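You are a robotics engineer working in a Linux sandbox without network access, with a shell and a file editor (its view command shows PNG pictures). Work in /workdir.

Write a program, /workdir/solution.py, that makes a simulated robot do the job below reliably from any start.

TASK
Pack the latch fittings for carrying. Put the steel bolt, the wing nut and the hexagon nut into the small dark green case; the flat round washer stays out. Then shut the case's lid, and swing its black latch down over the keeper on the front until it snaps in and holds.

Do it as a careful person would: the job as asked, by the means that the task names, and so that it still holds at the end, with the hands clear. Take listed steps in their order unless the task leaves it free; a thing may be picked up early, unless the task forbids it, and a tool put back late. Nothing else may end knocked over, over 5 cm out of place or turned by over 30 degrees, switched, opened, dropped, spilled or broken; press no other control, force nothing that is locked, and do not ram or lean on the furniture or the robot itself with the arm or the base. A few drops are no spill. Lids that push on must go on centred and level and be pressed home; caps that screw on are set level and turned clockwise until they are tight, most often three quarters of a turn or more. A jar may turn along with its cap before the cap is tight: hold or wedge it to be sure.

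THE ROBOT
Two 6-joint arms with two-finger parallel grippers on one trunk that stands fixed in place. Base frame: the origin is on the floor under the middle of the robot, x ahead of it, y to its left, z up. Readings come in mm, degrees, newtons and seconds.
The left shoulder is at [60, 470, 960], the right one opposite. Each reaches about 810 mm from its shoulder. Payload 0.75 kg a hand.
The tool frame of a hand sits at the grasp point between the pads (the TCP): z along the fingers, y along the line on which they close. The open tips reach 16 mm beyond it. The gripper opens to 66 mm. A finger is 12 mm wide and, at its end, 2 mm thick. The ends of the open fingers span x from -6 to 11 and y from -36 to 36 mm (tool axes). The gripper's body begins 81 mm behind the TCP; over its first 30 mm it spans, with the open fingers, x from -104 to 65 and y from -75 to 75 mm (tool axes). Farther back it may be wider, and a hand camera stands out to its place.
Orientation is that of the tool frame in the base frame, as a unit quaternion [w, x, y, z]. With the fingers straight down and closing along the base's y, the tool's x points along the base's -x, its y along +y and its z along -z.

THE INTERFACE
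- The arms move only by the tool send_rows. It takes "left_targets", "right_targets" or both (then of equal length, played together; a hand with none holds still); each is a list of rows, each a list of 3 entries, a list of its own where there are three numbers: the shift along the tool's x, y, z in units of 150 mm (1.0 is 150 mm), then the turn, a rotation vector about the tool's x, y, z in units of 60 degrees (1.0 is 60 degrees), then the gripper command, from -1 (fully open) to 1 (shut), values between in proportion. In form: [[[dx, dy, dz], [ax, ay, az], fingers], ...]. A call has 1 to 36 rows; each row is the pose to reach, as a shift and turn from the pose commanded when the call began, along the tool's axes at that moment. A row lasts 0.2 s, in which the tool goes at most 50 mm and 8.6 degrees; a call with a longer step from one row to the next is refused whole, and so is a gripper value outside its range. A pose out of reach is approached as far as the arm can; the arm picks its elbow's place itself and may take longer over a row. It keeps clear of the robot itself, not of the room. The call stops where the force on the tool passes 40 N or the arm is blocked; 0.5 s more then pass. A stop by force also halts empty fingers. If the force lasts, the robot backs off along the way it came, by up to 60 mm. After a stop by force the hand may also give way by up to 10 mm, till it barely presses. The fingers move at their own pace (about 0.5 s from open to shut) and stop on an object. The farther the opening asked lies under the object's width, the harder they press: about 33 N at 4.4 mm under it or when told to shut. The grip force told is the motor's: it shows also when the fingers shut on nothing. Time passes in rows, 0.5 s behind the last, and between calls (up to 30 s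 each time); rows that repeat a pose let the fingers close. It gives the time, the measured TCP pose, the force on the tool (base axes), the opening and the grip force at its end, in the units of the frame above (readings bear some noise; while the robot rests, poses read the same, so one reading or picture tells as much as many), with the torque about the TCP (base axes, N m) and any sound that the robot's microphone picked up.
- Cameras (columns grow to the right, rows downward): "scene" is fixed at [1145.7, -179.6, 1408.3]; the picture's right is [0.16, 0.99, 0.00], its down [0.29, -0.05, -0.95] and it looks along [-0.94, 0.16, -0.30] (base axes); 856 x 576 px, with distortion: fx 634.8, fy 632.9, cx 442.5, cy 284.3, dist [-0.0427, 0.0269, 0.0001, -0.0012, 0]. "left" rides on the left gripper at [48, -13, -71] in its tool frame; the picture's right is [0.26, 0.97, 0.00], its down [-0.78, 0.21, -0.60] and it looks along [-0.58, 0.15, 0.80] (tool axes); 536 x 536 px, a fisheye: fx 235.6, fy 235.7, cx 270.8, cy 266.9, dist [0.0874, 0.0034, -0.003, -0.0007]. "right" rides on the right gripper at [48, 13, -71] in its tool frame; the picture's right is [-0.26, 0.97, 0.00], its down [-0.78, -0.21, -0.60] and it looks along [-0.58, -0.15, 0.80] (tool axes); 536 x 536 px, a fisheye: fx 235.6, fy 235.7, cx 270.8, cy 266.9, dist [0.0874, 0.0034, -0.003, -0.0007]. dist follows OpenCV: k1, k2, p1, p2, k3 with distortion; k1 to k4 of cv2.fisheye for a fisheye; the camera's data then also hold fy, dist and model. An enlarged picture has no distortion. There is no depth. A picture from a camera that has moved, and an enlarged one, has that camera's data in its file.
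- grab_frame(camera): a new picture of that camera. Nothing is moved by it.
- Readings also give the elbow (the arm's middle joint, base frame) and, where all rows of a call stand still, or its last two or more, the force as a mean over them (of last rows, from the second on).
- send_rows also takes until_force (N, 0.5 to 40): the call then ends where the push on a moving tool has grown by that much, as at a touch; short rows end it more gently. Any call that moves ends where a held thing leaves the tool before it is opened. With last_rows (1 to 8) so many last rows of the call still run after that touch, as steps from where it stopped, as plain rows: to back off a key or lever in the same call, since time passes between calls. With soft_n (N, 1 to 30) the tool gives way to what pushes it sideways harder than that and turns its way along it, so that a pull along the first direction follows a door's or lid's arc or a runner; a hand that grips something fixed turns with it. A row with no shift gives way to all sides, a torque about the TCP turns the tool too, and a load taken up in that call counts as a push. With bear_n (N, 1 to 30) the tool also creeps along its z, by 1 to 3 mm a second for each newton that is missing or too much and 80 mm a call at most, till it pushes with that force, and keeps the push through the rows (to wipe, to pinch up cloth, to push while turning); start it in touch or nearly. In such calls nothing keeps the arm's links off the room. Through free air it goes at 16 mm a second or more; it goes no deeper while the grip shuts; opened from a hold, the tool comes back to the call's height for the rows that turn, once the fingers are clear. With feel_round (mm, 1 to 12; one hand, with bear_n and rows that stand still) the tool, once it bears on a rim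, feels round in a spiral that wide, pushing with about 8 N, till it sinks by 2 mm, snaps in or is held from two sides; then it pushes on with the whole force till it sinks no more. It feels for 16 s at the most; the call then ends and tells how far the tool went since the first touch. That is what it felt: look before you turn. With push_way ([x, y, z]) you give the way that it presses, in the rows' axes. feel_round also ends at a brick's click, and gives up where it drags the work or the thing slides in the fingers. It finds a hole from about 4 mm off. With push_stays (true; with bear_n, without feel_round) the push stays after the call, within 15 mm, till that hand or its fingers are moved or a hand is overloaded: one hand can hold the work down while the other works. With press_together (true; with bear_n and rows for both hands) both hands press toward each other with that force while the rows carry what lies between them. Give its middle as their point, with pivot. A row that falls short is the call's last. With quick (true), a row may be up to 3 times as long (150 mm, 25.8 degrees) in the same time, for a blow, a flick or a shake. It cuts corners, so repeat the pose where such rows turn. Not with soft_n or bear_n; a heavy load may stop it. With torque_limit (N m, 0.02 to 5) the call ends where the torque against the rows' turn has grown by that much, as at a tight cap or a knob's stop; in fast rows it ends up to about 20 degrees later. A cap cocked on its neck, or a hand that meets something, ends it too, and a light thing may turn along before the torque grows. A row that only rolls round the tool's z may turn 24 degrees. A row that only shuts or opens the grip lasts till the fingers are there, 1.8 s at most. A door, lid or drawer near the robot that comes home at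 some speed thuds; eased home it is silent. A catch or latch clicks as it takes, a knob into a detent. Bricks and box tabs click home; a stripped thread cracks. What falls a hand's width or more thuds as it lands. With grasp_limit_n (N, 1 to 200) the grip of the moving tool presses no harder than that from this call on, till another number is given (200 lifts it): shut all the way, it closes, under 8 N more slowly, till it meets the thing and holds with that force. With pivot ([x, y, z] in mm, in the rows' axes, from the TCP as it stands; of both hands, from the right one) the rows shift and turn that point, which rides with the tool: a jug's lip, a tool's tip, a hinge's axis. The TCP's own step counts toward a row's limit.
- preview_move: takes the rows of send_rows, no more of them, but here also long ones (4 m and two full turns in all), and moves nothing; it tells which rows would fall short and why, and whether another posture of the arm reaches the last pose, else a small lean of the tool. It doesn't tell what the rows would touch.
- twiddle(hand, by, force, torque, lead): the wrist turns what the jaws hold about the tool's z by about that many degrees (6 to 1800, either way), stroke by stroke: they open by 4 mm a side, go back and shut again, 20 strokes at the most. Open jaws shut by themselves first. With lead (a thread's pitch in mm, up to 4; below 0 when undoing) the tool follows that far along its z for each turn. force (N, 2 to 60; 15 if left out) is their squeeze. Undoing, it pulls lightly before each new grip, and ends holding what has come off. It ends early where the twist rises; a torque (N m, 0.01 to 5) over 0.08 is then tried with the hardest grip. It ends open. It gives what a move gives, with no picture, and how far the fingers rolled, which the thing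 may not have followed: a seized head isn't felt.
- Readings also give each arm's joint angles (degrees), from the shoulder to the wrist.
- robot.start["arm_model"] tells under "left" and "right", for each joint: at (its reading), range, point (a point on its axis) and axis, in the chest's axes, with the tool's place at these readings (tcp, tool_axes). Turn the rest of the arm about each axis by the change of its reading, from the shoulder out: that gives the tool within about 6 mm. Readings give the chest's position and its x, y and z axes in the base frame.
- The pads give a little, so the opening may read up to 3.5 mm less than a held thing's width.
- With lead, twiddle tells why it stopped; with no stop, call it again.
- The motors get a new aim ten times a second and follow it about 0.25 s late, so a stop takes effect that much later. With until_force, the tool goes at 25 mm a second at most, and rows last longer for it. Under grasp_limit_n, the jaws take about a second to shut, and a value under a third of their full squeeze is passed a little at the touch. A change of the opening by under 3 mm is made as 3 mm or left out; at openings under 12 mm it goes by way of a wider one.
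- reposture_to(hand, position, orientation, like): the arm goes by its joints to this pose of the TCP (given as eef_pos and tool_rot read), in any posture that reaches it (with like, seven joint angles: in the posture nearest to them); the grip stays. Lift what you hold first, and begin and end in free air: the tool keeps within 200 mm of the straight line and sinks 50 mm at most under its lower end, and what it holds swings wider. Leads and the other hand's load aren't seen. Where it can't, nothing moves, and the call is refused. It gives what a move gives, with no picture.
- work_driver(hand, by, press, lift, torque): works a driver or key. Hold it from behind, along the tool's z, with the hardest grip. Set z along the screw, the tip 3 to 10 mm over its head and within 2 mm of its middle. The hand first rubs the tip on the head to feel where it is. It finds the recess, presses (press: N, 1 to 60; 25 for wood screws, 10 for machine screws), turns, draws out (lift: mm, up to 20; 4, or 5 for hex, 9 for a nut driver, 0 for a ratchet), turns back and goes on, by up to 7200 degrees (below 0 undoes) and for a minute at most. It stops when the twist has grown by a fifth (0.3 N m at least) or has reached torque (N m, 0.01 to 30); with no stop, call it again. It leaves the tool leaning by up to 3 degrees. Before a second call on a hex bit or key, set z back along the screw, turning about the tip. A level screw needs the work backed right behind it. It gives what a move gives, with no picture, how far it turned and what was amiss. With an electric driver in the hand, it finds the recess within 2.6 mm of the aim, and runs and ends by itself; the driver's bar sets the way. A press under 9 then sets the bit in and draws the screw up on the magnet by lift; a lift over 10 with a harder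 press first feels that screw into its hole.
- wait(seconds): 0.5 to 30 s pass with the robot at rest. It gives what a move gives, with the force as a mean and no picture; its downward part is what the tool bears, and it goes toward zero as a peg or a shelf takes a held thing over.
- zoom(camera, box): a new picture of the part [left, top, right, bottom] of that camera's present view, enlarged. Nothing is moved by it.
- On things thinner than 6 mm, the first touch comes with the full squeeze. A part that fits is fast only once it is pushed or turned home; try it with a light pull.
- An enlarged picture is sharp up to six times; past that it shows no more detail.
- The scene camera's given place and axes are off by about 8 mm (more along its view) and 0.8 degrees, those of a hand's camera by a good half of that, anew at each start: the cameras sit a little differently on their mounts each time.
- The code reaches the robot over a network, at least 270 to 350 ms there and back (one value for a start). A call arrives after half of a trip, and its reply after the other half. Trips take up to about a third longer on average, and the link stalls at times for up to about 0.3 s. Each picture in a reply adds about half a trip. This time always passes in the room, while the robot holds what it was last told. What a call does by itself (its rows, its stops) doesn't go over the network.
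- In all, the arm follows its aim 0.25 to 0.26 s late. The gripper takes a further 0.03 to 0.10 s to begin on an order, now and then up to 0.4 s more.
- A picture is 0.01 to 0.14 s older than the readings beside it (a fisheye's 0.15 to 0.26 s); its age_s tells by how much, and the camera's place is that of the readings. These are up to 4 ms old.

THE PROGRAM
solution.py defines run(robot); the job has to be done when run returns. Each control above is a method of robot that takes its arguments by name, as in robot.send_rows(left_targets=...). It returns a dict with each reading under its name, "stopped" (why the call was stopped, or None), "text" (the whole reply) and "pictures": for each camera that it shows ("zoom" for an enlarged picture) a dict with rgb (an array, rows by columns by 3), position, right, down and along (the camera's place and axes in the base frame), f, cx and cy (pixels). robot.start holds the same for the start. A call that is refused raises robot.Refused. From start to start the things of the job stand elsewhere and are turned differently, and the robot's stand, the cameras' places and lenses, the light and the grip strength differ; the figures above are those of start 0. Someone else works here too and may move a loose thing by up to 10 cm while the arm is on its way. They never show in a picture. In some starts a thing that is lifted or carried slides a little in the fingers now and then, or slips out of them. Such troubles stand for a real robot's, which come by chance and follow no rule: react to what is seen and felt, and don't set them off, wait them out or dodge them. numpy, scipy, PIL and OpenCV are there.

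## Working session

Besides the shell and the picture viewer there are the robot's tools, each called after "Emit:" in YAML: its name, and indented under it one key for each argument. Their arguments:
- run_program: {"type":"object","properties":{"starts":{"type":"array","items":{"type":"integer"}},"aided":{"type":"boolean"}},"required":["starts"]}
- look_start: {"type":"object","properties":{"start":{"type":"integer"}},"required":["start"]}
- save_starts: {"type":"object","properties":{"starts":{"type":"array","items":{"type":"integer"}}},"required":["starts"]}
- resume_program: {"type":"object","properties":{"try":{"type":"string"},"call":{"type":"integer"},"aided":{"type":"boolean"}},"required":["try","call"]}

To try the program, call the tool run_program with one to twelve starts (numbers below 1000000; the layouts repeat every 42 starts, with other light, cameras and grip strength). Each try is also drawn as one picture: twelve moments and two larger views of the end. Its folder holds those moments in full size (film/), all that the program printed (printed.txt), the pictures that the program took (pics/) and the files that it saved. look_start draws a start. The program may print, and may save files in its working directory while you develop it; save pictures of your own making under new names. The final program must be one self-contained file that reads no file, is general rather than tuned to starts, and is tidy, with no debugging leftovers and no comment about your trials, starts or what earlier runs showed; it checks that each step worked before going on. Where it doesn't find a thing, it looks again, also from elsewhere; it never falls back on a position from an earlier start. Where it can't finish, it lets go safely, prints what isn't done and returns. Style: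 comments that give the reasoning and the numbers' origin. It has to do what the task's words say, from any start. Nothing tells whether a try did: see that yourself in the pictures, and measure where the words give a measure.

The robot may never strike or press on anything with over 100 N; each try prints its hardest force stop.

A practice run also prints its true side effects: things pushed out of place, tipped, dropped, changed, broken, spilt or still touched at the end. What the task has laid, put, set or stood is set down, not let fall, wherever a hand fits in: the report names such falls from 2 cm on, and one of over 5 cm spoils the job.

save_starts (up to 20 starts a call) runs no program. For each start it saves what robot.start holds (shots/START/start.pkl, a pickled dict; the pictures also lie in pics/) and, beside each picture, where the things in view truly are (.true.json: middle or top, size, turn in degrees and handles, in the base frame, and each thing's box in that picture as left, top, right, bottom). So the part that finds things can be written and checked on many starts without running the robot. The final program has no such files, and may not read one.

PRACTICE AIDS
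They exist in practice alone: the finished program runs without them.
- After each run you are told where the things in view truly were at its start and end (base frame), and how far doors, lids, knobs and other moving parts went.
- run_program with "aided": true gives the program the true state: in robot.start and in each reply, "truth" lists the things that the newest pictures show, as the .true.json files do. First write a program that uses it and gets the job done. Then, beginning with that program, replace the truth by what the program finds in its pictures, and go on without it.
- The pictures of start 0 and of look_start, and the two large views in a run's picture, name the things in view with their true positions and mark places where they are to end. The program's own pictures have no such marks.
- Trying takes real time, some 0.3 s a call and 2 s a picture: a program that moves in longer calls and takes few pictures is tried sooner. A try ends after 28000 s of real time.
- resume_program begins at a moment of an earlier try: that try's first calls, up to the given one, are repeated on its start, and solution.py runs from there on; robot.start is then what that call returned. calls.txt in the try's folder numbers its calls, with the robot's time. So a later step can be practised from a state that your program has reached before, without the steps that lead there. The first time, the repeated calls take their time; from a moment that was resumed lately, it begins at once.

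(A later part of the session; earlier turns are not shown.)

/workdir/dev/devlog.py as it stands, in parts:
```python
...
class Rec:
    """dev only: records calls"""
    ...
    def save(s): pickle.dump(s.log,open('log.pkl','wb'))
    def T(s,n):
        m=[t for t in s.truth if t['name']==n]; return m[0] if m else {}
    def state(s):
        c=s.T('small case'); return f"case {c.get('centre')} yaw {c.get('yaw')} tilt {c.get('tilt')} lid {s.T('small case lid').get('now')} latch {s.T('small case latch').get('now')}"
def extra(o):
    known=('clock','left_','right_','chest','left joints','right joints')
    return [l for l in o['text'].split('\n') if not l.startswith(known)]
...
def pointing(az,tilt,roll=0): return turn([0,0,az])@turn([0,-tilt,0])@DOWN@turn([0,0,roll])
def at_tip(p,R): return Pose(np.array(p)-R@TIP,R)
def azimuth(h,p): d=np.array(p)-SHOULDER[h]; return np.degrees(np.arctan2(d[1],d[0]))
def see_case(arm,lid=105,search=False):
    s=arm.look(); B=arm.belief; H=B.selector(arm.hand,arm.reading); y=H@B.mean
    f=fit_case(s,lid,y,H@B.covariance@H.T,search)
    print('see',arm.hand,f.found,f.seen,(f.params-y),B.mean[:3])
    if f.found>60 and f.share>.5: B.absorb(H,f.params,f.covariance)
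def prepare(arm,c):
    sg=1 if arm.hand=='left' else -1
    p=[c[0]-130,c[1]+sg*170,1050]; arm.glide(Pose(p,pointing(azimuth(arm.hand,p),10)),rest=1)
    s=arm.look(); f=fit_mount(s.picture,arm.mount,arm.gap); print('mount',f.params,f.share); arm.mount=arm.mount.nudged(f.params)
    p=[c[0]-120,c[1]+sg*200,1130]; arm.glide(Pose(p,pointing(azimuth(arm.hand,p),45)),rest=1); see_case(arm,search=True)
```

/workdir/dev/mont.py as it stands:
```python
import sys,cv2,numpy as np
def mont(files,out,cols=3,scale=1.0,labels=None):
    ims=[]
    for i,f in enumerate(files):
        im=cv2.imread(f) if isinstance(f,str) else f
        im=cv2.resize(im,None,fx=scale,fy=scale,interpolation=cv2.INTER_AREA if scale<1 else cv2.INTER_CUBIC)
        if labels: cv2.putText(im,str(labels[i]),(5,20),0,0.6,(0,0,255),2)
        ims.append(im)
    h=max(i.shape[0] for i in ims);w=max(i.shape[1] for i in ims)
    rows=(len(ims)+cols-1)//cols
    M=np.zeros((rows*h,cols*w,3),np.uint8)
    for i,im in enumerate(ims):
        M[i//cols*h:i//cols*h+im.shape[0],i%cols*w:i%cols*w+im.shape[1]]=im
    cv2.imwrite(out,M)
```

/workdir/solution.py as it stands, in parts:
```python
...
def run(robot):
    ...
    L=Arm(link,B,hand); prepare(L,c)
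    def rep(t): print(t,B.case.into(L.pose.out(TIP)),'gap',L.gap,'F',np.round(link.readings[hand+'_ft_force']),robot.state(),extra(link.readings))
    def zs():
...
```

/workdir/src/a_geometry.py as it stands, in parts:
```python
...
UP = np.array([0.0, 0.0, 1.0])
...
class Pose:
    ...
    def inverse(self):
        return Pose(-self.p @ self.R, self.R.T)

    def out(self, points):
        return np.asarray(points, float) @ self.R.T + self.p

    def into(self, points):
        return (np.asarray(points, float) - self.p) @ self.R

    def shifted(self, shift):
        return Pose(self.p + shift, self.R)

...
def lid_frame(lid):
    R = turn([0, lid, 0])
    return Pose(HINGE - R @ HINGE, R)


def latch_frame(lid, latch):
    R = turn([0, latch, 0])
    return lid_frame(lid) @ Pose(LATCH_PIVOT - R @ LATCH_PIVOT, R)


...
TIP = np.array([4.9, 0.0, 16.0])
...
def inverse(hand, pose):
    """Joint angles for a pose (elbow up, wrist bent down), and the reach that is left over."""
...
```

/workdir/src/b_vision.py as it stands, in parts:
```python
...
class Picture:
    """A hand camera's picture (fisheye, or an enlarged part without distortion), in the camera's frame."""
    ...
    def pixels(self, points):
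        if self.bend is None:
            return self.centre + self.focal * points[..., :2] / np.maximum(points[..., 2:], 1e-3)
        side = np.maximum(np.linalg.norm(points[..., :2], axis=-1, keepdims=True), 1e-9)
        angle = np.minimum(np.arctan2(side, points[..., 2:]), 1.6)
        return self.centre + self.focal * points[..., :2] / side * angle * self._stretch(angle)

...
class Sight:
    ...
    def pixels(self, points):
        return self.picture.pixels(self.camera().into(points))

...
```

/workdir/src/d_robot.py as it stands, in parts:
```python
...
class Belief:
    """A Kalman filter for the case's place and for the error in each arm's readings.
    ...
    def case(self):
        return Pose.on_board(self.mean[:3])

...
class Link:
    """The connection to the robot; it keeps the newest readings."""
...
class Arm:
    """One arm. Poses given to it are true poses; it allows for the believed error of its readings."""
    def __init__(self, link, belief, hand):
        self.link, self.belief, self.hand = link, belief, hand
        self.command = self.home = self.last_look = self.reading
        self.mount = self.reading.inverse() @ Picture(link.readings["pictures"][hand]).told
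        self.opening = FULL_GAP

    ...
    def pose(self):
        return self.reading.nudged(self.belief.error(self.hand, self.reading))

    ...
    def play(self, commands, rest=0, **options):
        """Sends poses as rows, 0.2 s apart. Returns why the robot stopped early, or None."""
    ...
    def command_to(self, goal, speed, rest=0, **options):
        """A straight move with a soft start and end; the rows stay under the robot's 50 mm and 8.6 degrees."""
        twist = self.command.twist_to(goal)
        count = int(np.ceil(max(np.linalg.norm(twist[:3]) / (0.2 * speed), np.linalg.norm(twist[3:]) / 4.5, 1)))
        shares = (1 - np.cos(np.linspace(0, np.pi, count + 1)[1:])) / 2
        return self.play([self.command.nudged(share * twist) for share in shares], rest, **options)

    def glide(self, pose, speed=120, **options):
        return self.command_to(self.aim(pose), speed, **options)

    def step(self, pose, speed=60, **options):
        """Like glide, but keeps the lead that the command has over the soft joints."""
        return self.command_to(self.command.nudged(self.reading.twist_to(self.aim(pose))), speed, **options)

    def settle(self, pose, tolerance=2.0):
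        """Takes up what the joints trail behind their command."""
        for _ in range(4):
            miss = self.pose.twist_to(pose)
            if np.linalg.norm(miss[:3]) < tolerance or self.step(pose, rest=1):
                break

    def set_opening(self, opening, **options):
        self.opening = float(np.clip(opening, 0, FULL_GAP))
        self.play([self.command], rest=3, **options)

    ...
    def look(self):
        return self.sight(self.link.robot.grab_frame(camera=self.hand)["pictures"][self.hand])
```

Emit:
run_program:
  starts: [23,19]
  aided: true

```text
start 23: the program ran to its end; ended at 47 s after 28 calls; force stops 0; side effects: none; picture: runs/010_start23/film.png
truly, at the start (base frame, mm): bolt middle [306.0, 244.0, 930.0], turned 66.0 degrees; small case middle [410.0, 49.0, 958.0], turned -92.0 degrees; wing nut middle [501.0, -112.0, 931.0], turned -122.0 degrees; nut middle [501.0, 167.0, 925.0], turned 30.0 degrees; small case lid middle [513.0, 46.0, 1054.0], turned to 105.0 degrees (shut 0.0, open 105.0); small case latch middle [531.0, 45.0, 1139.0], turned to 80.0 degrees (shut 0.0, open 80.0); glue spreader middle [575.0, 605.0, 1021.0], turned -65.0 degrees; used sanding disc middle [535.0, 455.0, 851.0], turned -90.0 degrees; grinder pad middle [535.0, 455.0, 844.0], turned to 0.0 degrees (shut 0.0, open 360.0); cut-off glue bottle middle [575.0, 605.0, 885.0], turned -90.0 degrees; washer middle [500.0, -160.0, 922.0], turned -90.0 degrees; laminate chip middle [390.0, -315.0, 751.0], turned -30.0 degrees; laminate chip middle [475.0, 535.0, 751.0], turned -65.0 degrees
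truly, at the end (base frame, mm): small case middle [406.0, 72.0, 958.0], turned -97.0 degrees; wing nut middle [501.0, -112.0, 931.0], turned -122.0 degrees; nut middle [501.0, 167.0, 925.0], turned 30.0 degrees; small case lid middle [411.0, 71.0, 1015.0], turned to -0.0 degrees (shut 0.0, open 105.0); small case latch middle [324.0, 82.0, 1010.0], turned to 79.2 degrees (shut 0.0, open 80.0); laminated sleeve middle [483.0, 27.0, 835.0], turned -86.0 degrees; washer middle [500.0, -160.0, 922.0], turned -90.0 degrees; used sanding disc middle [535.0, 455.0, 851.0], turned -90.0 degrees; flat file middle [605.0, 375.0, 752.0], turned 3.0 degrees; laminate chip middle [390.0, -315.0, 751.0], turned -30.0 degrees
truly, parts that move: small case lid turns from 0 (shut) to 105 (open) degrees: 105 at the start, -0 to 105 on the way, -0 at the end; small case latch turns from 0 (shut) to 80 (open) degrees: 80 at the start, 79.2 to 80 on the way, 79.2 at the end; grinder pad turns from 0 (shut) to 360 (open) degrees: 0 at the start, 0 to 0 on the way, 0 at the end
mount [ 3.7 -0.9 -2.7 -0.  -0.2  0.1] 1.0
see left 382 418 [  2.3  -3.1  16.3  -2.8  -2.2   0.2 -25.2  51.2   0.5] [450.   0.   0.]
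(array([ -6.3,  27.6,  84.6, -92.6,  83.7, -82.7]), np.float64(119.60850031816483)) (array([-18.5,  32.1,  77. , -96.4,  72.1, -85. ]), np.float64(96.74815385753845)) (array([ -24.7,   17.9,  112.3, -106.9,   71.1,   28. ]), np.float64(220.33632739280944))
see left 276 325 [ 10.2  -1.5 -14.3   0.3  -0.9   3.2   2.2 -11.3  -1.6] [424.8  51.2   0.5]
see left 225 267 [ 0.9  0.9  0.9 -0.1  0.   0.  -1.3  0.1 -0.3] [427.   39.9  -1.2]
at [107.4  45.  167.8] gap 66.1 F [-18.   8.  -1.] case [410.0, 49.0, 958.0] yaw -92.0 tilt 0 lid 105.0 latch 80.0 []
40 [107.8  44.6 167.8] gap 40.0 F [-18.   8.  -2.] case [410.0, 49.0, 958.0] yaw -92.0 tilt 0 lid 105.0 latch 80.0 []
95 [ 96.2  41.9 156.5] gap 40.0 F [20. -6. -2.] case [410.0, 49.0, 958.0] yaw -92.0 tilt 0 lid 105.0 latch 80.0 []
85 [ 73.1  45.7 178.1] gap 40.0 F [20. -6. -2.] case [409.0, 50.0, 958.0] yaw -91.0 tilt 0 lid 90.8 latch 80.0 []
75 [ 56.2  45.1 176.5] gap 40.0 F [18. -6. -2.] case [409.0, 50.0, 958.0] yaw -91.0 tilt 0 lid 81.1 latch 80.0 []
60 [ 30.5  43.9 169.9] gap 40.0 F [16. -6. -2.] case [409.0, 50.0, 958.0] yaw -91.0 tilt 0 lid 65.9 latch 80.0 []
45 [  5.1  45.  156. ] gap 40.0 F [12. -4. -4.] case [409.0, 50.0, 958.0] yaw -91.0 tilt 0 lid 40.5 latch 80.0 []
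30 [ -9.5  45.9 136.7] gap 40.0 F [14. -6. -5.] case [409.0, 50.0, 958.0] yaw -91.0 tilt 0 lid 26.3 latch 80.0 []
15 [-24.3  45.  120. ] gap 40.0 F [ 9. -3. -0.] case [409.0, 50.0, 958.0] yaw -91.0 tilt 0 lid 13.6 latch 80.0 []
out [-24.1 109.  111.9] gap 40.0 F [13. -6. -5.] case [406.0, 72.0, 958.0] yaw -97.0 tilt 0 lid -0.0 latch 79.2 ['heard: thud']

start 19: the program ran to its end; ended at 45 s after 28 calls; force stops 0; side effects: bit case lid is still touched; picture: runs/010_start19/film.png
truly, at the start (base frame, mm): bolt middle [315.0, 202.0, 930.0], turned 108.0 degrees; small case middle [445.0, -76.0, 958.0], turned -89.0 degrees; wing nut middle [300.0, -170.0, 931.0], turned -7.0 degrees; nut middle [617.0, 157.0, 925.0], turned 174.0 degrees; small case lid middle [548.0, -74.0, 1054.0], turned to 105.0 degrees (shut 0.0, open 105.0); small case latch middle [566.0, -74.0, 1139.0], turned to 80.0 degrees (shut 0.0, open 80.0); glue spreader middle [575.0, 555.0, 1021.0], turned -65.0 degrees; used sanding disc middle [535.0, 405.0, 851.0], turned -90.0 degrees; grinder pad middle [535.0, 405.0, 844.0], turned to 0.0 degrees (shut 0.0, open 360.0); cut-off glue bottle middle [575.0, 555.0, 885.0], turned -90.0 degrees; washer middle [500.0, -210.0, 922.0], turned -90.0 degrees; laminate chip middle [390.0, -365.0, 751.0], turned -30.0 degrees; laminate chip middle [475.0, 485.0, 751.0], turned -65.0 degrees
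truly, at the end (base frame, mm): bolt middle [315.0, 202.0, 930.0], turned 108.0 degrees; small case middle [437.0, -114.0, 958.0], turned -81.0 degrees; wing nut middle [300.0, -170.0, 931.0], turned -7.0 degrees; nut middle [617.0, 157.0, 925.0], turned 174.0 degrees; small case lid middle [446.0, -113.0, 1025.0], turned to 9.5 degrees (shut 0.0, open 105.0); small case latch middle [360.0, -127.0, 1035.0], turned to 79.9 degrees (shut 0.0, open 80.0); washer middle [500.0, -210.0, 922.0], turned -90.0 degrees; laminated sleeve middle [483.0, -23.0, 835.0], turned -86.0 degrees; glue spreader middle [575.0, 555.0, 1021.0], turned -65.0 degrees; laminate chip middle [390.0, -365.0, 751.0], turned -30.0 degrees; used sanding disc middle [535.0, 405.0, 851.0], turned -90.0 degrees; grinder pad middle [535.0, 405.0, 844.0], turned to 0.0 degrees (shut 0.0, open 360.0); cut-off glue bottle middle [575.0, 555.0, 885.0], turned -90.0 degrees; laminate chip middle [475.0, 485.0, 751.0], turned -65.0 degrees
truly, parts that move: small case lid turns from 0 (shut) to 105 (open) degrees: 105 at the start, 9.5 to 105 on the way, 9.5 at the end; small case latch turns from 0 (shut) to 80 (open) degrees: 80 at the start, 79.9 to 80 on the way, 79.9 at the end; grinder pad turns from 0 (shut) to 360 (open) degrees: 0 at the start, 0 to 0 on the way, 0 at the end
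mount [ 2.  -1.3  1.3  0.2 -0.2 -0. ] 0.945054945054945
see right 342 375 [ -5.2   2.4  -0.7   2.5   3.9  -2.   -4.3 -69.6  -0.8] [450.   0.   0.]
(array([ 3.9, 30.9, 79. , 91.6, 85.6, 85. ]), np.float64(102.81337901579843)) (array([15.8, 34.7, 72.4, 95. , 74.2, 87.3]), np.float64(83.96455497654415)) (array([ 21. ,  19.5, 109.6, 104.1,  73.3, -26.2]), np.float64(209.53593852687726))
see right 216 297 [  0.5   0.4   6.5   2.1  -3.8  -0.2 -12.8  10.    3. ] [445.7 -69.6  -0.8]
see right 133 263 [ 0.6  2.1 -0.8 -0.   0.2 -0.3  0.3  0.3  0. ] [432.9 -59.5   2.2]
at [107.7 -45.4 169.3] gap 66.0 F [-18.  -8.   0.] case [445.0, -76.0, 958.0] yaw -89.0 tilt 0 lid 105.0 latch 80.0 []
40 [108.2 -45.  169. ] gap 40.1 F [-15.  -5.  -1.] case [445.0, -76.0, 958.0] yaw -89.0 tilt 0 lid 105.0 latch 80.0 []
95 [ 96.3 -43.4 152.8] gap 40.1 F [22.  7. -3.] case [445.0, -76.0, 958.0] yaw -89.0 tilt 0 lid 105.0 latch 80.0 []
85 [ 73.1 -44.8 177.4] gap 40.1 F [20.  6. -3.] case [444.0, -76.0, 958.0] yaw -89.0 tilt 0 lid 89.8 latch 80.0 []
75 [ 55.9 -45.  176.6] gap 40.1 F [20.  5. -2.] case [444.0, -76.0, 958.0] yaw -89.0 tilt 0 lid 80.0 latch 80.0 []
60 [ 29.6 -45.4 169.1] gap 40.1 F [18.  5. -2.] case [444.0, -76.0, 958.0] yaw -89.0 tilt 0 lid 64.3 latch 80.0 []
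45 [  6.3 -44.7 156.5] gap 40.1 F [16.  4. -4.] case [444.0, -76.0, 958.0] yaw -89.0 tilt 0 lid 39.9 latch 80.0 []
30 [-10.2 -44.3 137.4] gap 40.1 F [16.  5. -6.] case [444.0, -76.0, 958.0] yaw -89.0 tilt 0 lid 25.2 latch 80.0 []
15 [-24.9 -46.4 117.8] gap 40.1 F [11.  3. -4.] case [444.0, -76.0, 958.0] yaw -89.0 tilt 0 lid 11.5 latch 80.0 []
out [ -24.4 -107.4  113.1] gap 40.1 F [14.  5. -7.] case [437.0, -114.0, 958.0] yaw -81.0 tilt 0 lid 9.5 latch 79.9 []
```

```bash
cd /workdir && python - <<'EOF'
import sys,glob; sys.path.insert(0,'dev')
from mont import mont
fs=[]
for r in ('010_start23','010_start19'):
    p=sorted(glob.glob(f'runs/{r}/pics/*.png')); print([x.split('/')[-1] for x in p])
    fs+=p[-4:]
mont(fs,'dev/m0.png',4,0.8)
EOF
```

```text
['000_left.png', '000_right.png', '000_scene.png', '002_left.png', '005_left.png', '009_left.png', '012_left.png', '015_left.png', '016_zoom.png', '024_left.png', '025_zoom.png', '030_left.png', '031_zoom.png', '034_left.png', '035_zoom.png']
['000_left.png', '000_right.png', '000_scene.png', '002_right.png', '005_right.png', '009_right.png', '012_right.png', '015_right.png', '016_zoom.png', '024_right.png', '025_zoom.png', '030_right.png', '031_zoom.png', '033_right.png', '034_zoom.png']
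```

View /workdir/dev/m0.png

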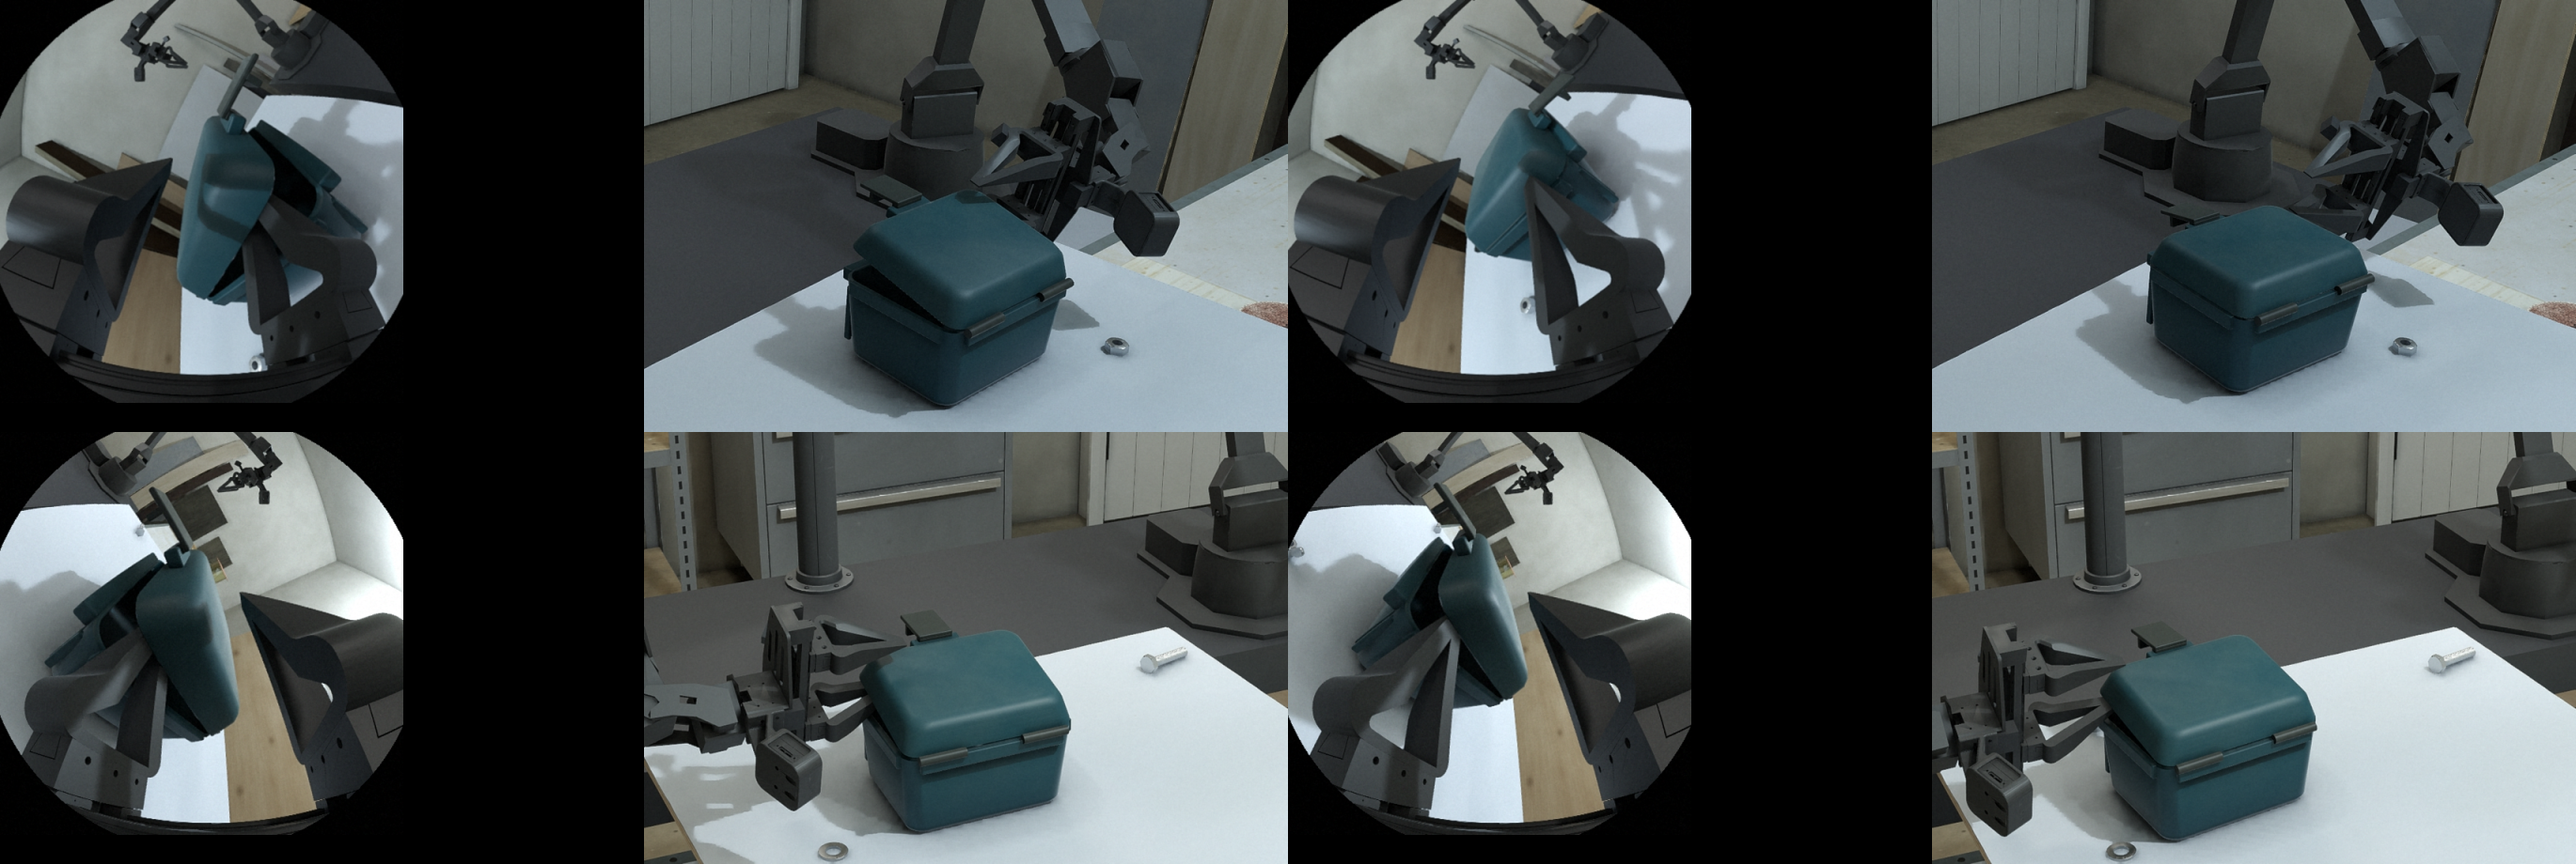

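```bash
cd /workdir && cat > dev/exp5.py <<'EOF'
def run(robot):
    robot=Rec(robot); link=Link(robot); B=Belief()
    c=robot.T('small case')['centre']; hand='left' if c[1]>-10 else 'right'; sg=1 if hand=='left' else -1
    other='right' if sg>0 else 'left'
    L=Arm(link,B,hand); O=Arm(link,B,other); prepare(O,c); O.glide(O.home); prepare(L,c)
    def rep(t,A=L): print(t,B.case.into(A.pose.out(TIP)),'F',np.round(link.readings[A.hand+'_ft_force']),robot.state(),extra(link.readings),link.readings['stopped'])
    def zs():
        p=Picture(robot.start['pictures']['scene']); u=p.pixels(p.told.into(B.case.out([0,0,130]))); h=p.focal[0]*190/np.linalg.norm(p.told.p-B.case.p)
        robot.zoom(camera='scene',box=[int(u[0]-h),int(u[1]-h),int(u[0]+h),int(u[1]+h)])
    def P(a,y):
        ob=np.radians(np.interp(a,[0,105],[-15,25]))
        z=np.array([0,-sg*np.cos(ob),np.sin(ob)]); x=np.array([-1.,0,0]); R=np.array([x,np.cross(z,x),z]).T
        return B.case@lid_frame(a)@at_tip(np.array([-94,0,85])-z*y,R)
    print(inverse(hand,P(105,0)),inverse(hand,P(0,0)))
    L.glide(P(105,140),rest=1); see_case(L)
    L.glide(P(105,70),rest=1); see_case(L)
    L.settle(P(105,50)); L.step(P(105,-5)); L.settle(P(105,-5)); rep('at'); L.look(); zs()
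    L.set_opening(36); rep('36')
    for a in (95,85,75,60,45,30,15,5,0,-3):
        L.step(P(a,-5),40); rep(a)
        if a in (60,0): L.look(); zs()
    L.set_opening(50); L.step(P(0,80),40); rep('out'); L.glide(P(20,180),rest=1); see_case(L,0)
    # hold
    az=azimuth(other,B.case.p)
    def Hd(z): return at_tip(B.case.out([10,-sg*10,z]),pointing(az,45))
    print(inverse(other,Hd(101)))
    O.glide(Hd(190),rest=1); see_case(O,0); O.settle(Hd(112)); rep('over',O)
    O.play([O.command],rest=9,bear_n=15,push_way=(O.command.R.T@-UP).tolist(),push_stays=True); rep('hold',O); print(link.readings['text'][-300:]); zs()
    def Q(a,off=0): return B.case@at_tip(latch_frame(0,a).out([-71-off,0,53]),pointing(-sg*35,50))
    print(inverse(hand,Q(80)),inverse(hand,Q(0)))
    L.opening=0; L.glide(Q(80,70),rest=1); see_case(L,0); L.settle(Q(80,15)); rep('above'); L.look(); zs()
    for a in (80,65,50,35,25,15,10,5,0):
        L.step(Q(a),30); rep(a)
    L.look(); zs()
    for k in range(8):
        L.command_to(L.command.shifted(B.case.R[:,0]*2),20); rep('push')
        if link.readings['stopped'] or robot.T('small case latch')['now']<1: break
    L.look(); zs()
    L.step(Q(0,50)); rep('back'); L.look(); zs()
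    O.command_to(O.command.shifted(UP*60),60); rep('free',O)
    robot.save()
EOF
cat src/a_geometry.py src/b_vision.py src/d_robot.py dev/devlog.py dev/exp5.py > solution.py
```

```text
(no output)
```

Emit:
run_program:
  starts: [23,19]
  aided: true

```text
start 23: the program ran to its end; ended at 179 s after 112 calls; force stops 0; side effects: none; picture: runs/011_start23/film.png
truly, at the start (base frame, mm): bolt middle [306.0, 244.0, 930.0], turned 66.0 degrees; small case middle [410.0, 49.0, 958.0], turned -92.0 degrees; wing nut middle [501.0, -112.0, 931.0], turned -122.0 degrees; nut middle [501.0, 167.0, 925.0], turned 30.0 degrees; small case lid middle [513.0, 46.0, 1054.0], turned to 105.0 degrees (shut 0.0, open 105.0); small case latch middle [531.0, 45.0, 1139.0], turned to 80.0 degrees (shut 0.0, open 80.0); glue spreader middle [575.0, 605.0, 1021.0], turned -65.0 degrees; used sanding disc middle [535.0, 455.0, 851.0], turned -90.0 degrees; grinder pad middle [535.0, 455.0, 844.0], turned to 0.0 degrees (shut 0.0, open 360.0); cut-off glue bottle middle [575.0, 605.0, 885.0], turned -90.0 degrees; washer middle [500.0, -160.0, 922.0], turned -90.0 degrees; laminate chip middle [390.0, -315.0, 751.0], turned -30.0 degrees; laminate chip middle [475.0, 535.0, 751.0], turned -65.0 degrees
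truly, at the end (base frame, mm): bolt middle [306.0, 244.0, 930.0], turned 66.0 degrees; small case middle [408.0, 48.0, 958.0], turned -92.0 degrees; wing nut middle [501.0, -112.0, 931.0], turned -122.0 degrees; nut middle [501.0, 167.0, 925.0], turned 30.0 degrees; small case lid middle [511.0, 45.0, 1054.0], turned to 105.0 degrees (shut 0.0, open 105.0); small case latch middle [529.0, 45.0, 1139.0], turned to 80.0 degrees (shut 0.0, open 80.0); laminated sleeve middle [483.0, 27.0, 835.0], turned -86.0 degrees; washer middle [500.0, -160.0, 922.0], turned -90.0 degrees; glue spreader middle [575.0, 605.0, 1021.0], turned -65.0 degrees; angle grinder middle [656.0, 455.0, 786.0], turned -180.0 degrees; cut-off glue bottle middle [575.0, 605.0, 885.0], turned -90.0 degrees; used sanding disc middle [535.0, 455.0, 851.0], turned -90.0 degrees; grinder cord middle [847.0, 592.0, 755.0]; flat file middle [605.0, 375.0, 752.0], turned 3.0 degrees
truly, parts that move: small case lid turns from 0 (shut) to 105 (open) degrees: 105 at the start, 105 to 105 on the way, 105 at the end; small case latch turns from 0 (shut) to 80 (open) degrees: 80 at the start, 80 to 80 on the way, 80 at the end; grinder pad turns from 0 (shut) to 360 (open) degrees: 0 at the start, 0 to 0 on the way, 0 at the end
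stretched; short by 6.0 mm and 0.0 degrees)'] None
25 [311.4 410.2 135.8] F [-2.  0.  3.] case [410.0, 49.0, 958.0] yaw -92.0 tilt 0 lid 105.0 latch 80.0 ['left hand out of reach, approached as far as the arm can: row 2 (row 2: the arm is stretched; short by 7.0 mm and 0.0 degrees)'] None
15 [313.4 414.7 131. ] F [-3. -1.  4.] case [410.0, 49.0, 958.0] yaw -92.0 tilt 0 lid 105.0 latch 80.0 ['left hand out of reach, approached as far as the arm can: row 1 (row 1: the arm is stretched; short by 5.0 mm and 0.0 degrees)'] None
10 [315.5 421.4 123.3] F [-4. -1.  2.] case [410.0, 49.0, 958.0] yaw -92.0 tilt 0 lid 105.0 latch 80.0 ['left hand out of reach, approached as far as the arm can: row 1 (row 1: the arm is stretched; short by 4.0 mm and 0.0 degrees)'] None
5 [318.4 428.7 109.7] F [-1.  0.  2.] case [410.0, 49.0, 958.0] yaw -92.0 tilt 0 lid 105.0 latch 80.0 ['left hand out of reach, approached as far as the arm can: row 1 (row 1: the arm is stretched; short by 4.0 mm and 0.0 degrees)'] None
0 [321.1 433.4 103.8] F [-5. -2.  1.] case [410.0, 49.0, 958.0] yaw -92.0 tilt 0 lid 105.0 latch 80.0 ['left hand out of reach, approached as far as the arm can: row 1 (row 1: the arm is stretched; short by 4.0 mm and 0.0 degrees)'] None
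push [321.3 433.7 105.8] F [-1.  1.  2.] case [410.0, 49.0, 958.0] yaw -92.0 tilt 0 lid 105.0 latch 80.0 [] None
push [321.4 433.5 105.7] F [0. 0. 3.] case [410.0, 49.0, 958.0] yaw -92.0 tilt 0 lid 105.0 latch 80.0 [] None
push [321.9 432.1 101.8] F [0. 2. 1.] case [410.0, 49.0, 958.0] yaw -92.0 tilt 0 lid 105.0 latch 80.0 [] None
push [322.6 429.7  93.7] F [ 2.  1. -2.] case [410.0, 49.0, 958.0] yaw -92.0 tilt 0 lid 105.0 latch 80.0 [] None
push [323.3 428.   83.4] F [ 3.  1. -6.] case [410.0, 49.0, 958.0] yaw -92.0 tilt 0 lid 105.0 latch 80.0 [] None
push [322.5 426.7  81.1] F [19.  3. -2.] case [410.0, 49.0, 958.0] yaw -92.0 tilt 0 lid 105.0 latch 80.0 [] None
push [321.8 425.6  82.1] F [27.  4.  2.] case [410.0, 49.0, 958.0] yaw -92.0 tilt 0 lid 105.0 latch 80.0 [] None
push [322.  422.8  82.1] F [19.  3. -0.] case [410.0, 49.0, 958.0] yaw -92.0 tilt 0 lid 105.0 latch 80.0 [] None
back [324.1 426.6 101.2] F [-11.  -2.   1.] case [410.0, 49.0, 958.0] yaw -92.0 tilt 0 lid 105.0 latch 80.0 ['left hand out of reach, approached as far as the arm can: row 1 (row 1: the arm is stretched; short by 11.0 mm and 0.0 degrees)'] None
free [  8.1 -13.2  92.9] F [ 0. -2. -9.] case [408.0, 48.0, 958.0] yaw -92.0 tilt 0 lid 105.0 latch 80.0 [] None

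start 19: the program ran to its end; ended at 123 s after 76 calls; force stops 0; side effects: none; picture: runs/011_start19/film.png
truly, at the start (base frame, mm): bolt middle [315.0, 202.0, 930.0], turned 108.0 degrees; small case middle [445.0, -76.0, 958.0], turned -89.0 degrees; wing nut middle [300.0, -170.0, 931.0], turned -7.0 degrees; nut middle [617.0, 157.0, 925.0], turned 174.0 degrees; small case lid middle [548.0, -74.0, 1054.0], turned to 105.0 degrees (shut 0.0, open 105.0); small case latch middle [566.0, -74.0, 1139.0], turned to 80.0 degrees (shut 0.0, open 80.0); glue spreader middle [575.0, 555.0, 1021.0], turned -65.0 degrees; used sanding disc middle [535.0, 405.0, 851.0], turned -90.0 degrees; grinder pad middle [535.0, 405.0, 844.0], turned to 0.0 degrees (shut 0.0, open 360.0); cut-off glue bottle middle [575.0, 555.0, 885.0], turned -90.0 degrees; washer middle [500.0, -210.0, 922.0], turned -90.0 degrees; laminate chip middle [390.0, -365.0, 751.0], turned -30.0 degrees; laminate chip middle [475.0, 485.0, 751.0], turned -65.0 degrees
truly, at the end (base frame, mm): bolt middle [315.0, 202.0, 930.0], turned 108.0 degrees; small case middle [474.0, -72.0, 958.0], turned -90.0 degrees; wing nut middle [300.0, -170.0, 931.0], turned -7.0 degrees; nut middle [617.0, 157.0, 925.0], turned 174.0 degrees; small case lid middle [479.0, -72.0, 1015.0], turned to -0.0 degrees (shut 0.0, open 105.0); small case latch middle [403.0, -71.0, 988.0], turned to 5.8 degrees (shut 0.0, open 80.0); washer middle [500.0, -210.0, 922.0], turned -90.0 degrees; laminated sleeve middle [483.0, -23.0, 835.0], turned -86.0 degrees; laminate chip middle [390.0, -365.0, 751.0], turned -30.0 degrees
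truly, parts that move: small case lid turns from 0 (shut) to 105 (open) degrees: 105 at the start, -0 to 105 on the way, -0 at the end; small case latch turns from 0 (shut) to 80 (open) degrees: 80 at the start, 5.4 to 80 on the way, 5.8 at the end; grinder pad turns from 0 (shut) to 360 (open) degrees: 0 at the start, 0 to 0 on the way, 0 at the end
.5, 111.4, -43.2,  29.2,  56.6]), np.float64(216.7338757788587)) (array([ 58.7,   4.5, 112.8, -49.8,  22.4,  62.4]), np.float64(222.47591878482035))
see right 157 245 [-3.4 -2.3  1.  -0.3 -0.4  0.2 -0.2  0.  -0.1] [443.6 -73.    1.3]
above [-97.8   0.5 104.2] F [-1.  1.  7.] case [447.0, -73.0, 958.0] yaw -89.0 tilt 0 lid -0.0 latch 79.8 [] None
80 [-96.2   0.6  90.5] F [-2.  2.  7.] case [447.0, -73.0, 958.0] yaw -89.0 tilt 0 lid -0.0 latch 75.4 [] None
65 [-94.8  -0.2  82.3] F [-1.  1.  7.] case [447.0, -73.0, 958.0] yaw -89.0 tilt 0 lid -0.0 latch 60.2 [] None
50 [-92.3   0.1  72. ] F [-1. -0.  5.] case [447.0, -73.0, 958.0] yaw -89.0 tilt 0 lid -0.0 latch 43.1 [] None
35 [-88.4  -0.7  63.8] F [-4. -1.  4.] case [447.0, -73.0, 958.0] yaw -89.0 tilt 0 lid -0.0 latch 26.2 [] None
25 [-84.3   0.8  60.4] F [-2.  2.  6.] case [447.0, -73.0, 958.0] yaw -89.0 tilt 0 lid -0.0 latch 13.9 [] None
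15 [-80.9  -0.1  55.5] F [-6. -2.  5.] case [447.0, -73.0, 958.0] yaw -89.0 tilt 0 lid -0.0 latch 5.5 [] None
10 [-81.1   1.   53.7] F [-12.  -9.   2.] case [447.0, -73.0, 958.0] yaw -89.0 tilt 0 lid -0.0 latch 5.4 [] None
5 [-73.4  -1.2  51.9] F [-11. -10.   2.] case [455.0, -73.0, 958.0] yaw -89.0 tilt 0 lid -0.0 latch 5.5 [] None
0 [-70.9  -0.2  52.5] F [-11. -10.   2.] case [458.0, -73.0, 958.0] yaw -89.0 tilt 0 lid -0.0 latch 5.5 [] None
push [-68.7  -0.4  53.5] F [-12. -11.   1.] case [460.0, -73.0, 958.0] yaw -89.0 tilt 0 lid -0.0 latch 5.5 [] None
push [-66.1   0.5  53.3] F [-14. -11.   2.] case [462.0, -72.0, 958.0] yaw -90.0 tilt 0 lid -0.0 latch 5.5 [] None
push [-64.2   0.4  53.4] F [-10. -10.   0.] case [464.0, -72.0, 958.0] yaw -90.0 tilt 0 lid -0.0 latch 5.5 [] None
push [-62.1   0.5  54.1] F [-12. -10.   2.] case [466.0, -72.0, 958.0] yaw -90.0 tilt 0 lid -0.0 latch 5.5 [] None
push [-60.2  -0.   53.7] F [-12. -10.   1.] case [468.0, -72.0, 958.0] yaw -90.0 tilt 0 lid -0.0 latch 5.5 [] None
push [-59.1  -0.   53.4] F [-12. -10.   1.] case [469.0, -72.0, 958.0] yaw -90.0 tilt 0 lid -0.0 latch 5.5 [] None
push [-57.    0.6  52.6] F [-13. -10.   1.] case [471.0, -72.0, 958.0] yaw -90.0 tilt 0 lid -0.0 latch 5.5 [] None
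push [-55.2   0.5  53. ] F [-13. -10.   1.] case [473.0, -72.0, 958.0] yaw -90.0 tilt 0 lid -0.0 latch 5.5 [] None
back [-112.3    0.1   42.5] F [ 9. 13. -3.] case [474.0, -72.0, 958.0] yaw -90.0 tilt 0 lid -0.0 latch 5.8 [] None
free [ 10.   13.6 131.4] F [-14.  19.  -8.] case [474.0, -72.0, 958.0] yaw -90.0 tilt 0 lid -0.0 latch 5.8 [] None
```

```bash
cd /workdir && head -8 runs/011_start23/printed.txt | cut -c1-200; echo; head -26 runs/011_start19/printed.txt | cut -c1-330; python - <<'EOF'
import sys,glob; sys.path.insert(0,'dev')
from mont import mont
p=sorted(glob.glob(f'runs/011_start19/pics/*.png')); print([x.split('/')[-1] for x in p])
z=[x for x in p if 'zoom' in x]; h=[p[p.index(x)-1] for x in z]
mont(z[:4]+h[:4]+z[4:8]+h[4:8],'dev/m0.png',4,0.55)
EOF
```

```text
mount [-3.3 -5.2 -3.1 -0.1 -0.4  0.1] 0.9835164835164835
see right 348 415 [  1.7  -0.2   0.2  -0.4  -1.3   0.6 -30.2  50.1  -4.5] [450.   0.   0.]
mount [ 3.7 -0.9 -2.6 -0.  -0.3  0.1] 1.0
see left 400 419 [-3.1 -0.2 17.8 -2.4 -2.3 -2.2 -7.4 -0.7  1.6] [419.8  50.1  -4.5]
(array([-30. ,  19.7,  80.2, -92.3,  38.3, -95.7]), np.float64(106.12309694041096)) (array([-37.2,   9.2, 118.8, -99.4,  53.9,  36.4]), np.float64(247.56818398265244))
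see left 217 263 [  6.    5.8 -12.3   1.8   0.2   2.2   4.1  -4.8  -0.7] [412.3  49.5  -2.8]
see left 224 266 [ 0.3 -0.2 -1.  -0.  -0.2  0.1  0.3 -0.3 -0.1] [416.5  44.7  -3.5]
at [ -1.  147.1 226.2] F [-9.  6. -3.] case [410.0, 49.0, 958.0] yaw -92.0 tilt 0 lid 105.0 latch 80.0 ['left hand out of reach, approached as far as the arm can: row 3 (row 3: joint 6 at its end (1 i

mount [ 6.2 -0.3  2.7 -0.2 -0.3  0.3] 1.0
see left 357 418 [ -3.6  -2.7   6.   -2.9   2.8   2.   -9.1 -80.6   0.4] [450.   0.   0.]
mount [ 1.9 -1.3  1.3  0.1 -0.2 -0.1] 0.9615384615384616
see right 343 376 [-7.6 -2.8  0.3  2.2  3.7 -1.4  0.9  6.7 -0. ] [440.9 -80.6   0.4]
(array([25.9, 21. , 78.2, 91.1, 40. , 96.9]), np.float64(100.31333474494875)) (array([ 32.4,   9.9, 117.7,  97.5,  55.7, -35.7]), np.float64(243.0019524111604))
see right 271 390 [ 8.1 -3.3 -0.6  1.3 -2.4 -1.1  0.3  4.1  0.9] [441.7 -74.    0.4]
see right 221 336 [ 0.7  0.5  0.3 -0.   0.  -0.   0.  -0.1  0. ] [442.  -69.9   1.2]
at [123.    5.  231.2] F [-15. -11.  -4.] case [445.0, -76.0, 958.0] yaw -89.0 tilt 0 lid 105.0 latch 80.0 [] None
36 [123.2   5.1 230.9] F [-14.  -8.  -2.] case [445.0, -76.0, 958.0] yaw -89.0 tilt 0 lid 105.0 latch 80.0 [] None
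95 [102.8   6.8 221.2] F [18. 10.  2.] case [445.0, -76.0, 958.0] yaw -89.0 tilt 0 lid 101.1 latch 80.0 [] None
85 [ 65.8   5.8 236.4] F [13.  6. -1.] case [445.0, -76.0, 958.0] yaw -89.0 tilt 0 lid 88.6 latch 80.0 [] None
75 [ 35.9   5.4 238.2] F [16. 10.  0.] case [445.0, -76.0, 958.0] yaw -89.0 tilt 0 lid 79.0 latch 80.0 [] None
60 [ -4.5   4.6 224.6] F [16.  8. -2.] case [445.0, -76.0, 958.0] yaw -89.0 tilt 0 lid 64.9 latch 79.9 [] None
45 [-41.9   4.3 199.8] F [12.  8. -2.] case [445.0, -76.0, 958.0] yaw -89.0 tilt 0 lid 41.4 latch 80.0 [] None
30 [-69.6   4.1 166.4] F [14.  6. -4.] case [447.0, -76.0, 958.0] yaw -89.0 tilt 0 lid 26.2 latch 79.9 [] None
15 [-86.8   4.3 126.8] F [14.  7. -5.] case [447.0, -76.0, 958.0] yaw -88.0 tilt 0 lid 11.9 latch 79.9 [] None
5 [-93.9   4.4  97.8] F [14.  6. -5.] case [447.0, -76.0, 958.0] yaw -88.0 tilt 0 lid 2.2 latch 79.9 [] None
0 [-95.9   4.8  85.7] F [12.  5. -3.] case [447.0, -76.0, 958.0] yaw -88.0 tilt 0 lid -0.0 latch 80.0 ['heard: thud'] None
-3 [-94.6   3.9  81.6] F [7. 3. 0.] case [448.0, -76.0, 958.0] yaw -88.0 tilt 0 lid -0.0 latch 80.0 [] None
out [-92.8 -75.1 100.7] F [ 9.  6. -6.] case [448.0, -76.0, 958.0] yaw -88.0 tilt 0 lid -0.0 latch 80.0 [] None
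see right 96 213 [-4.2 -1.7 -2.2 -0.2 -0.4  0.8  0.1 -0.1  0.1] [442.1 -70.    1.3]
(array([-53.2,  32. ,  58.9,  -1.6,  44.2,   2.2]), np.float64(51.49928810217477))
see left 117 139 [-0.3 -6.6 -9.3 -0.4 -0.6 -0.1  1.5 -3.   0.1] [442.1 -70.    1.3]
over [ 10.8  10.7 107.8] F [ 0.  1. -8.] case [447.0, -73.0, 958.0] yaw -89.0 tilt 0 lid -0.0 latch 79.9 [] None
hold [ 10.9   9.6 103.9] F [ 11. -16.  15.] case [447.0, -73.0, 958.0] yaw -89.0 tilt 0 lid -0.0 latch 79.9 [] None
_gap: 49.9
['000_left.png', '000_right.png', '000_scene.png', '002_left.png', '005_left.png', '009_right.png', '012_right.png', '016_right.png', '019_right.png', '022_right.png', '023_zoom.png', '031_right.png', '032_zoom.png', '040_right.png', '041_zoom.png', '048_right.png', '051_left.png', '058_zoom.png', '061_right.png', '064_right.png', '065_zoom.png', '077_right.png', '078_zoom.png', '089_right.png', '090_zoom.png', '092_right.png', '093_zoom.png']
```

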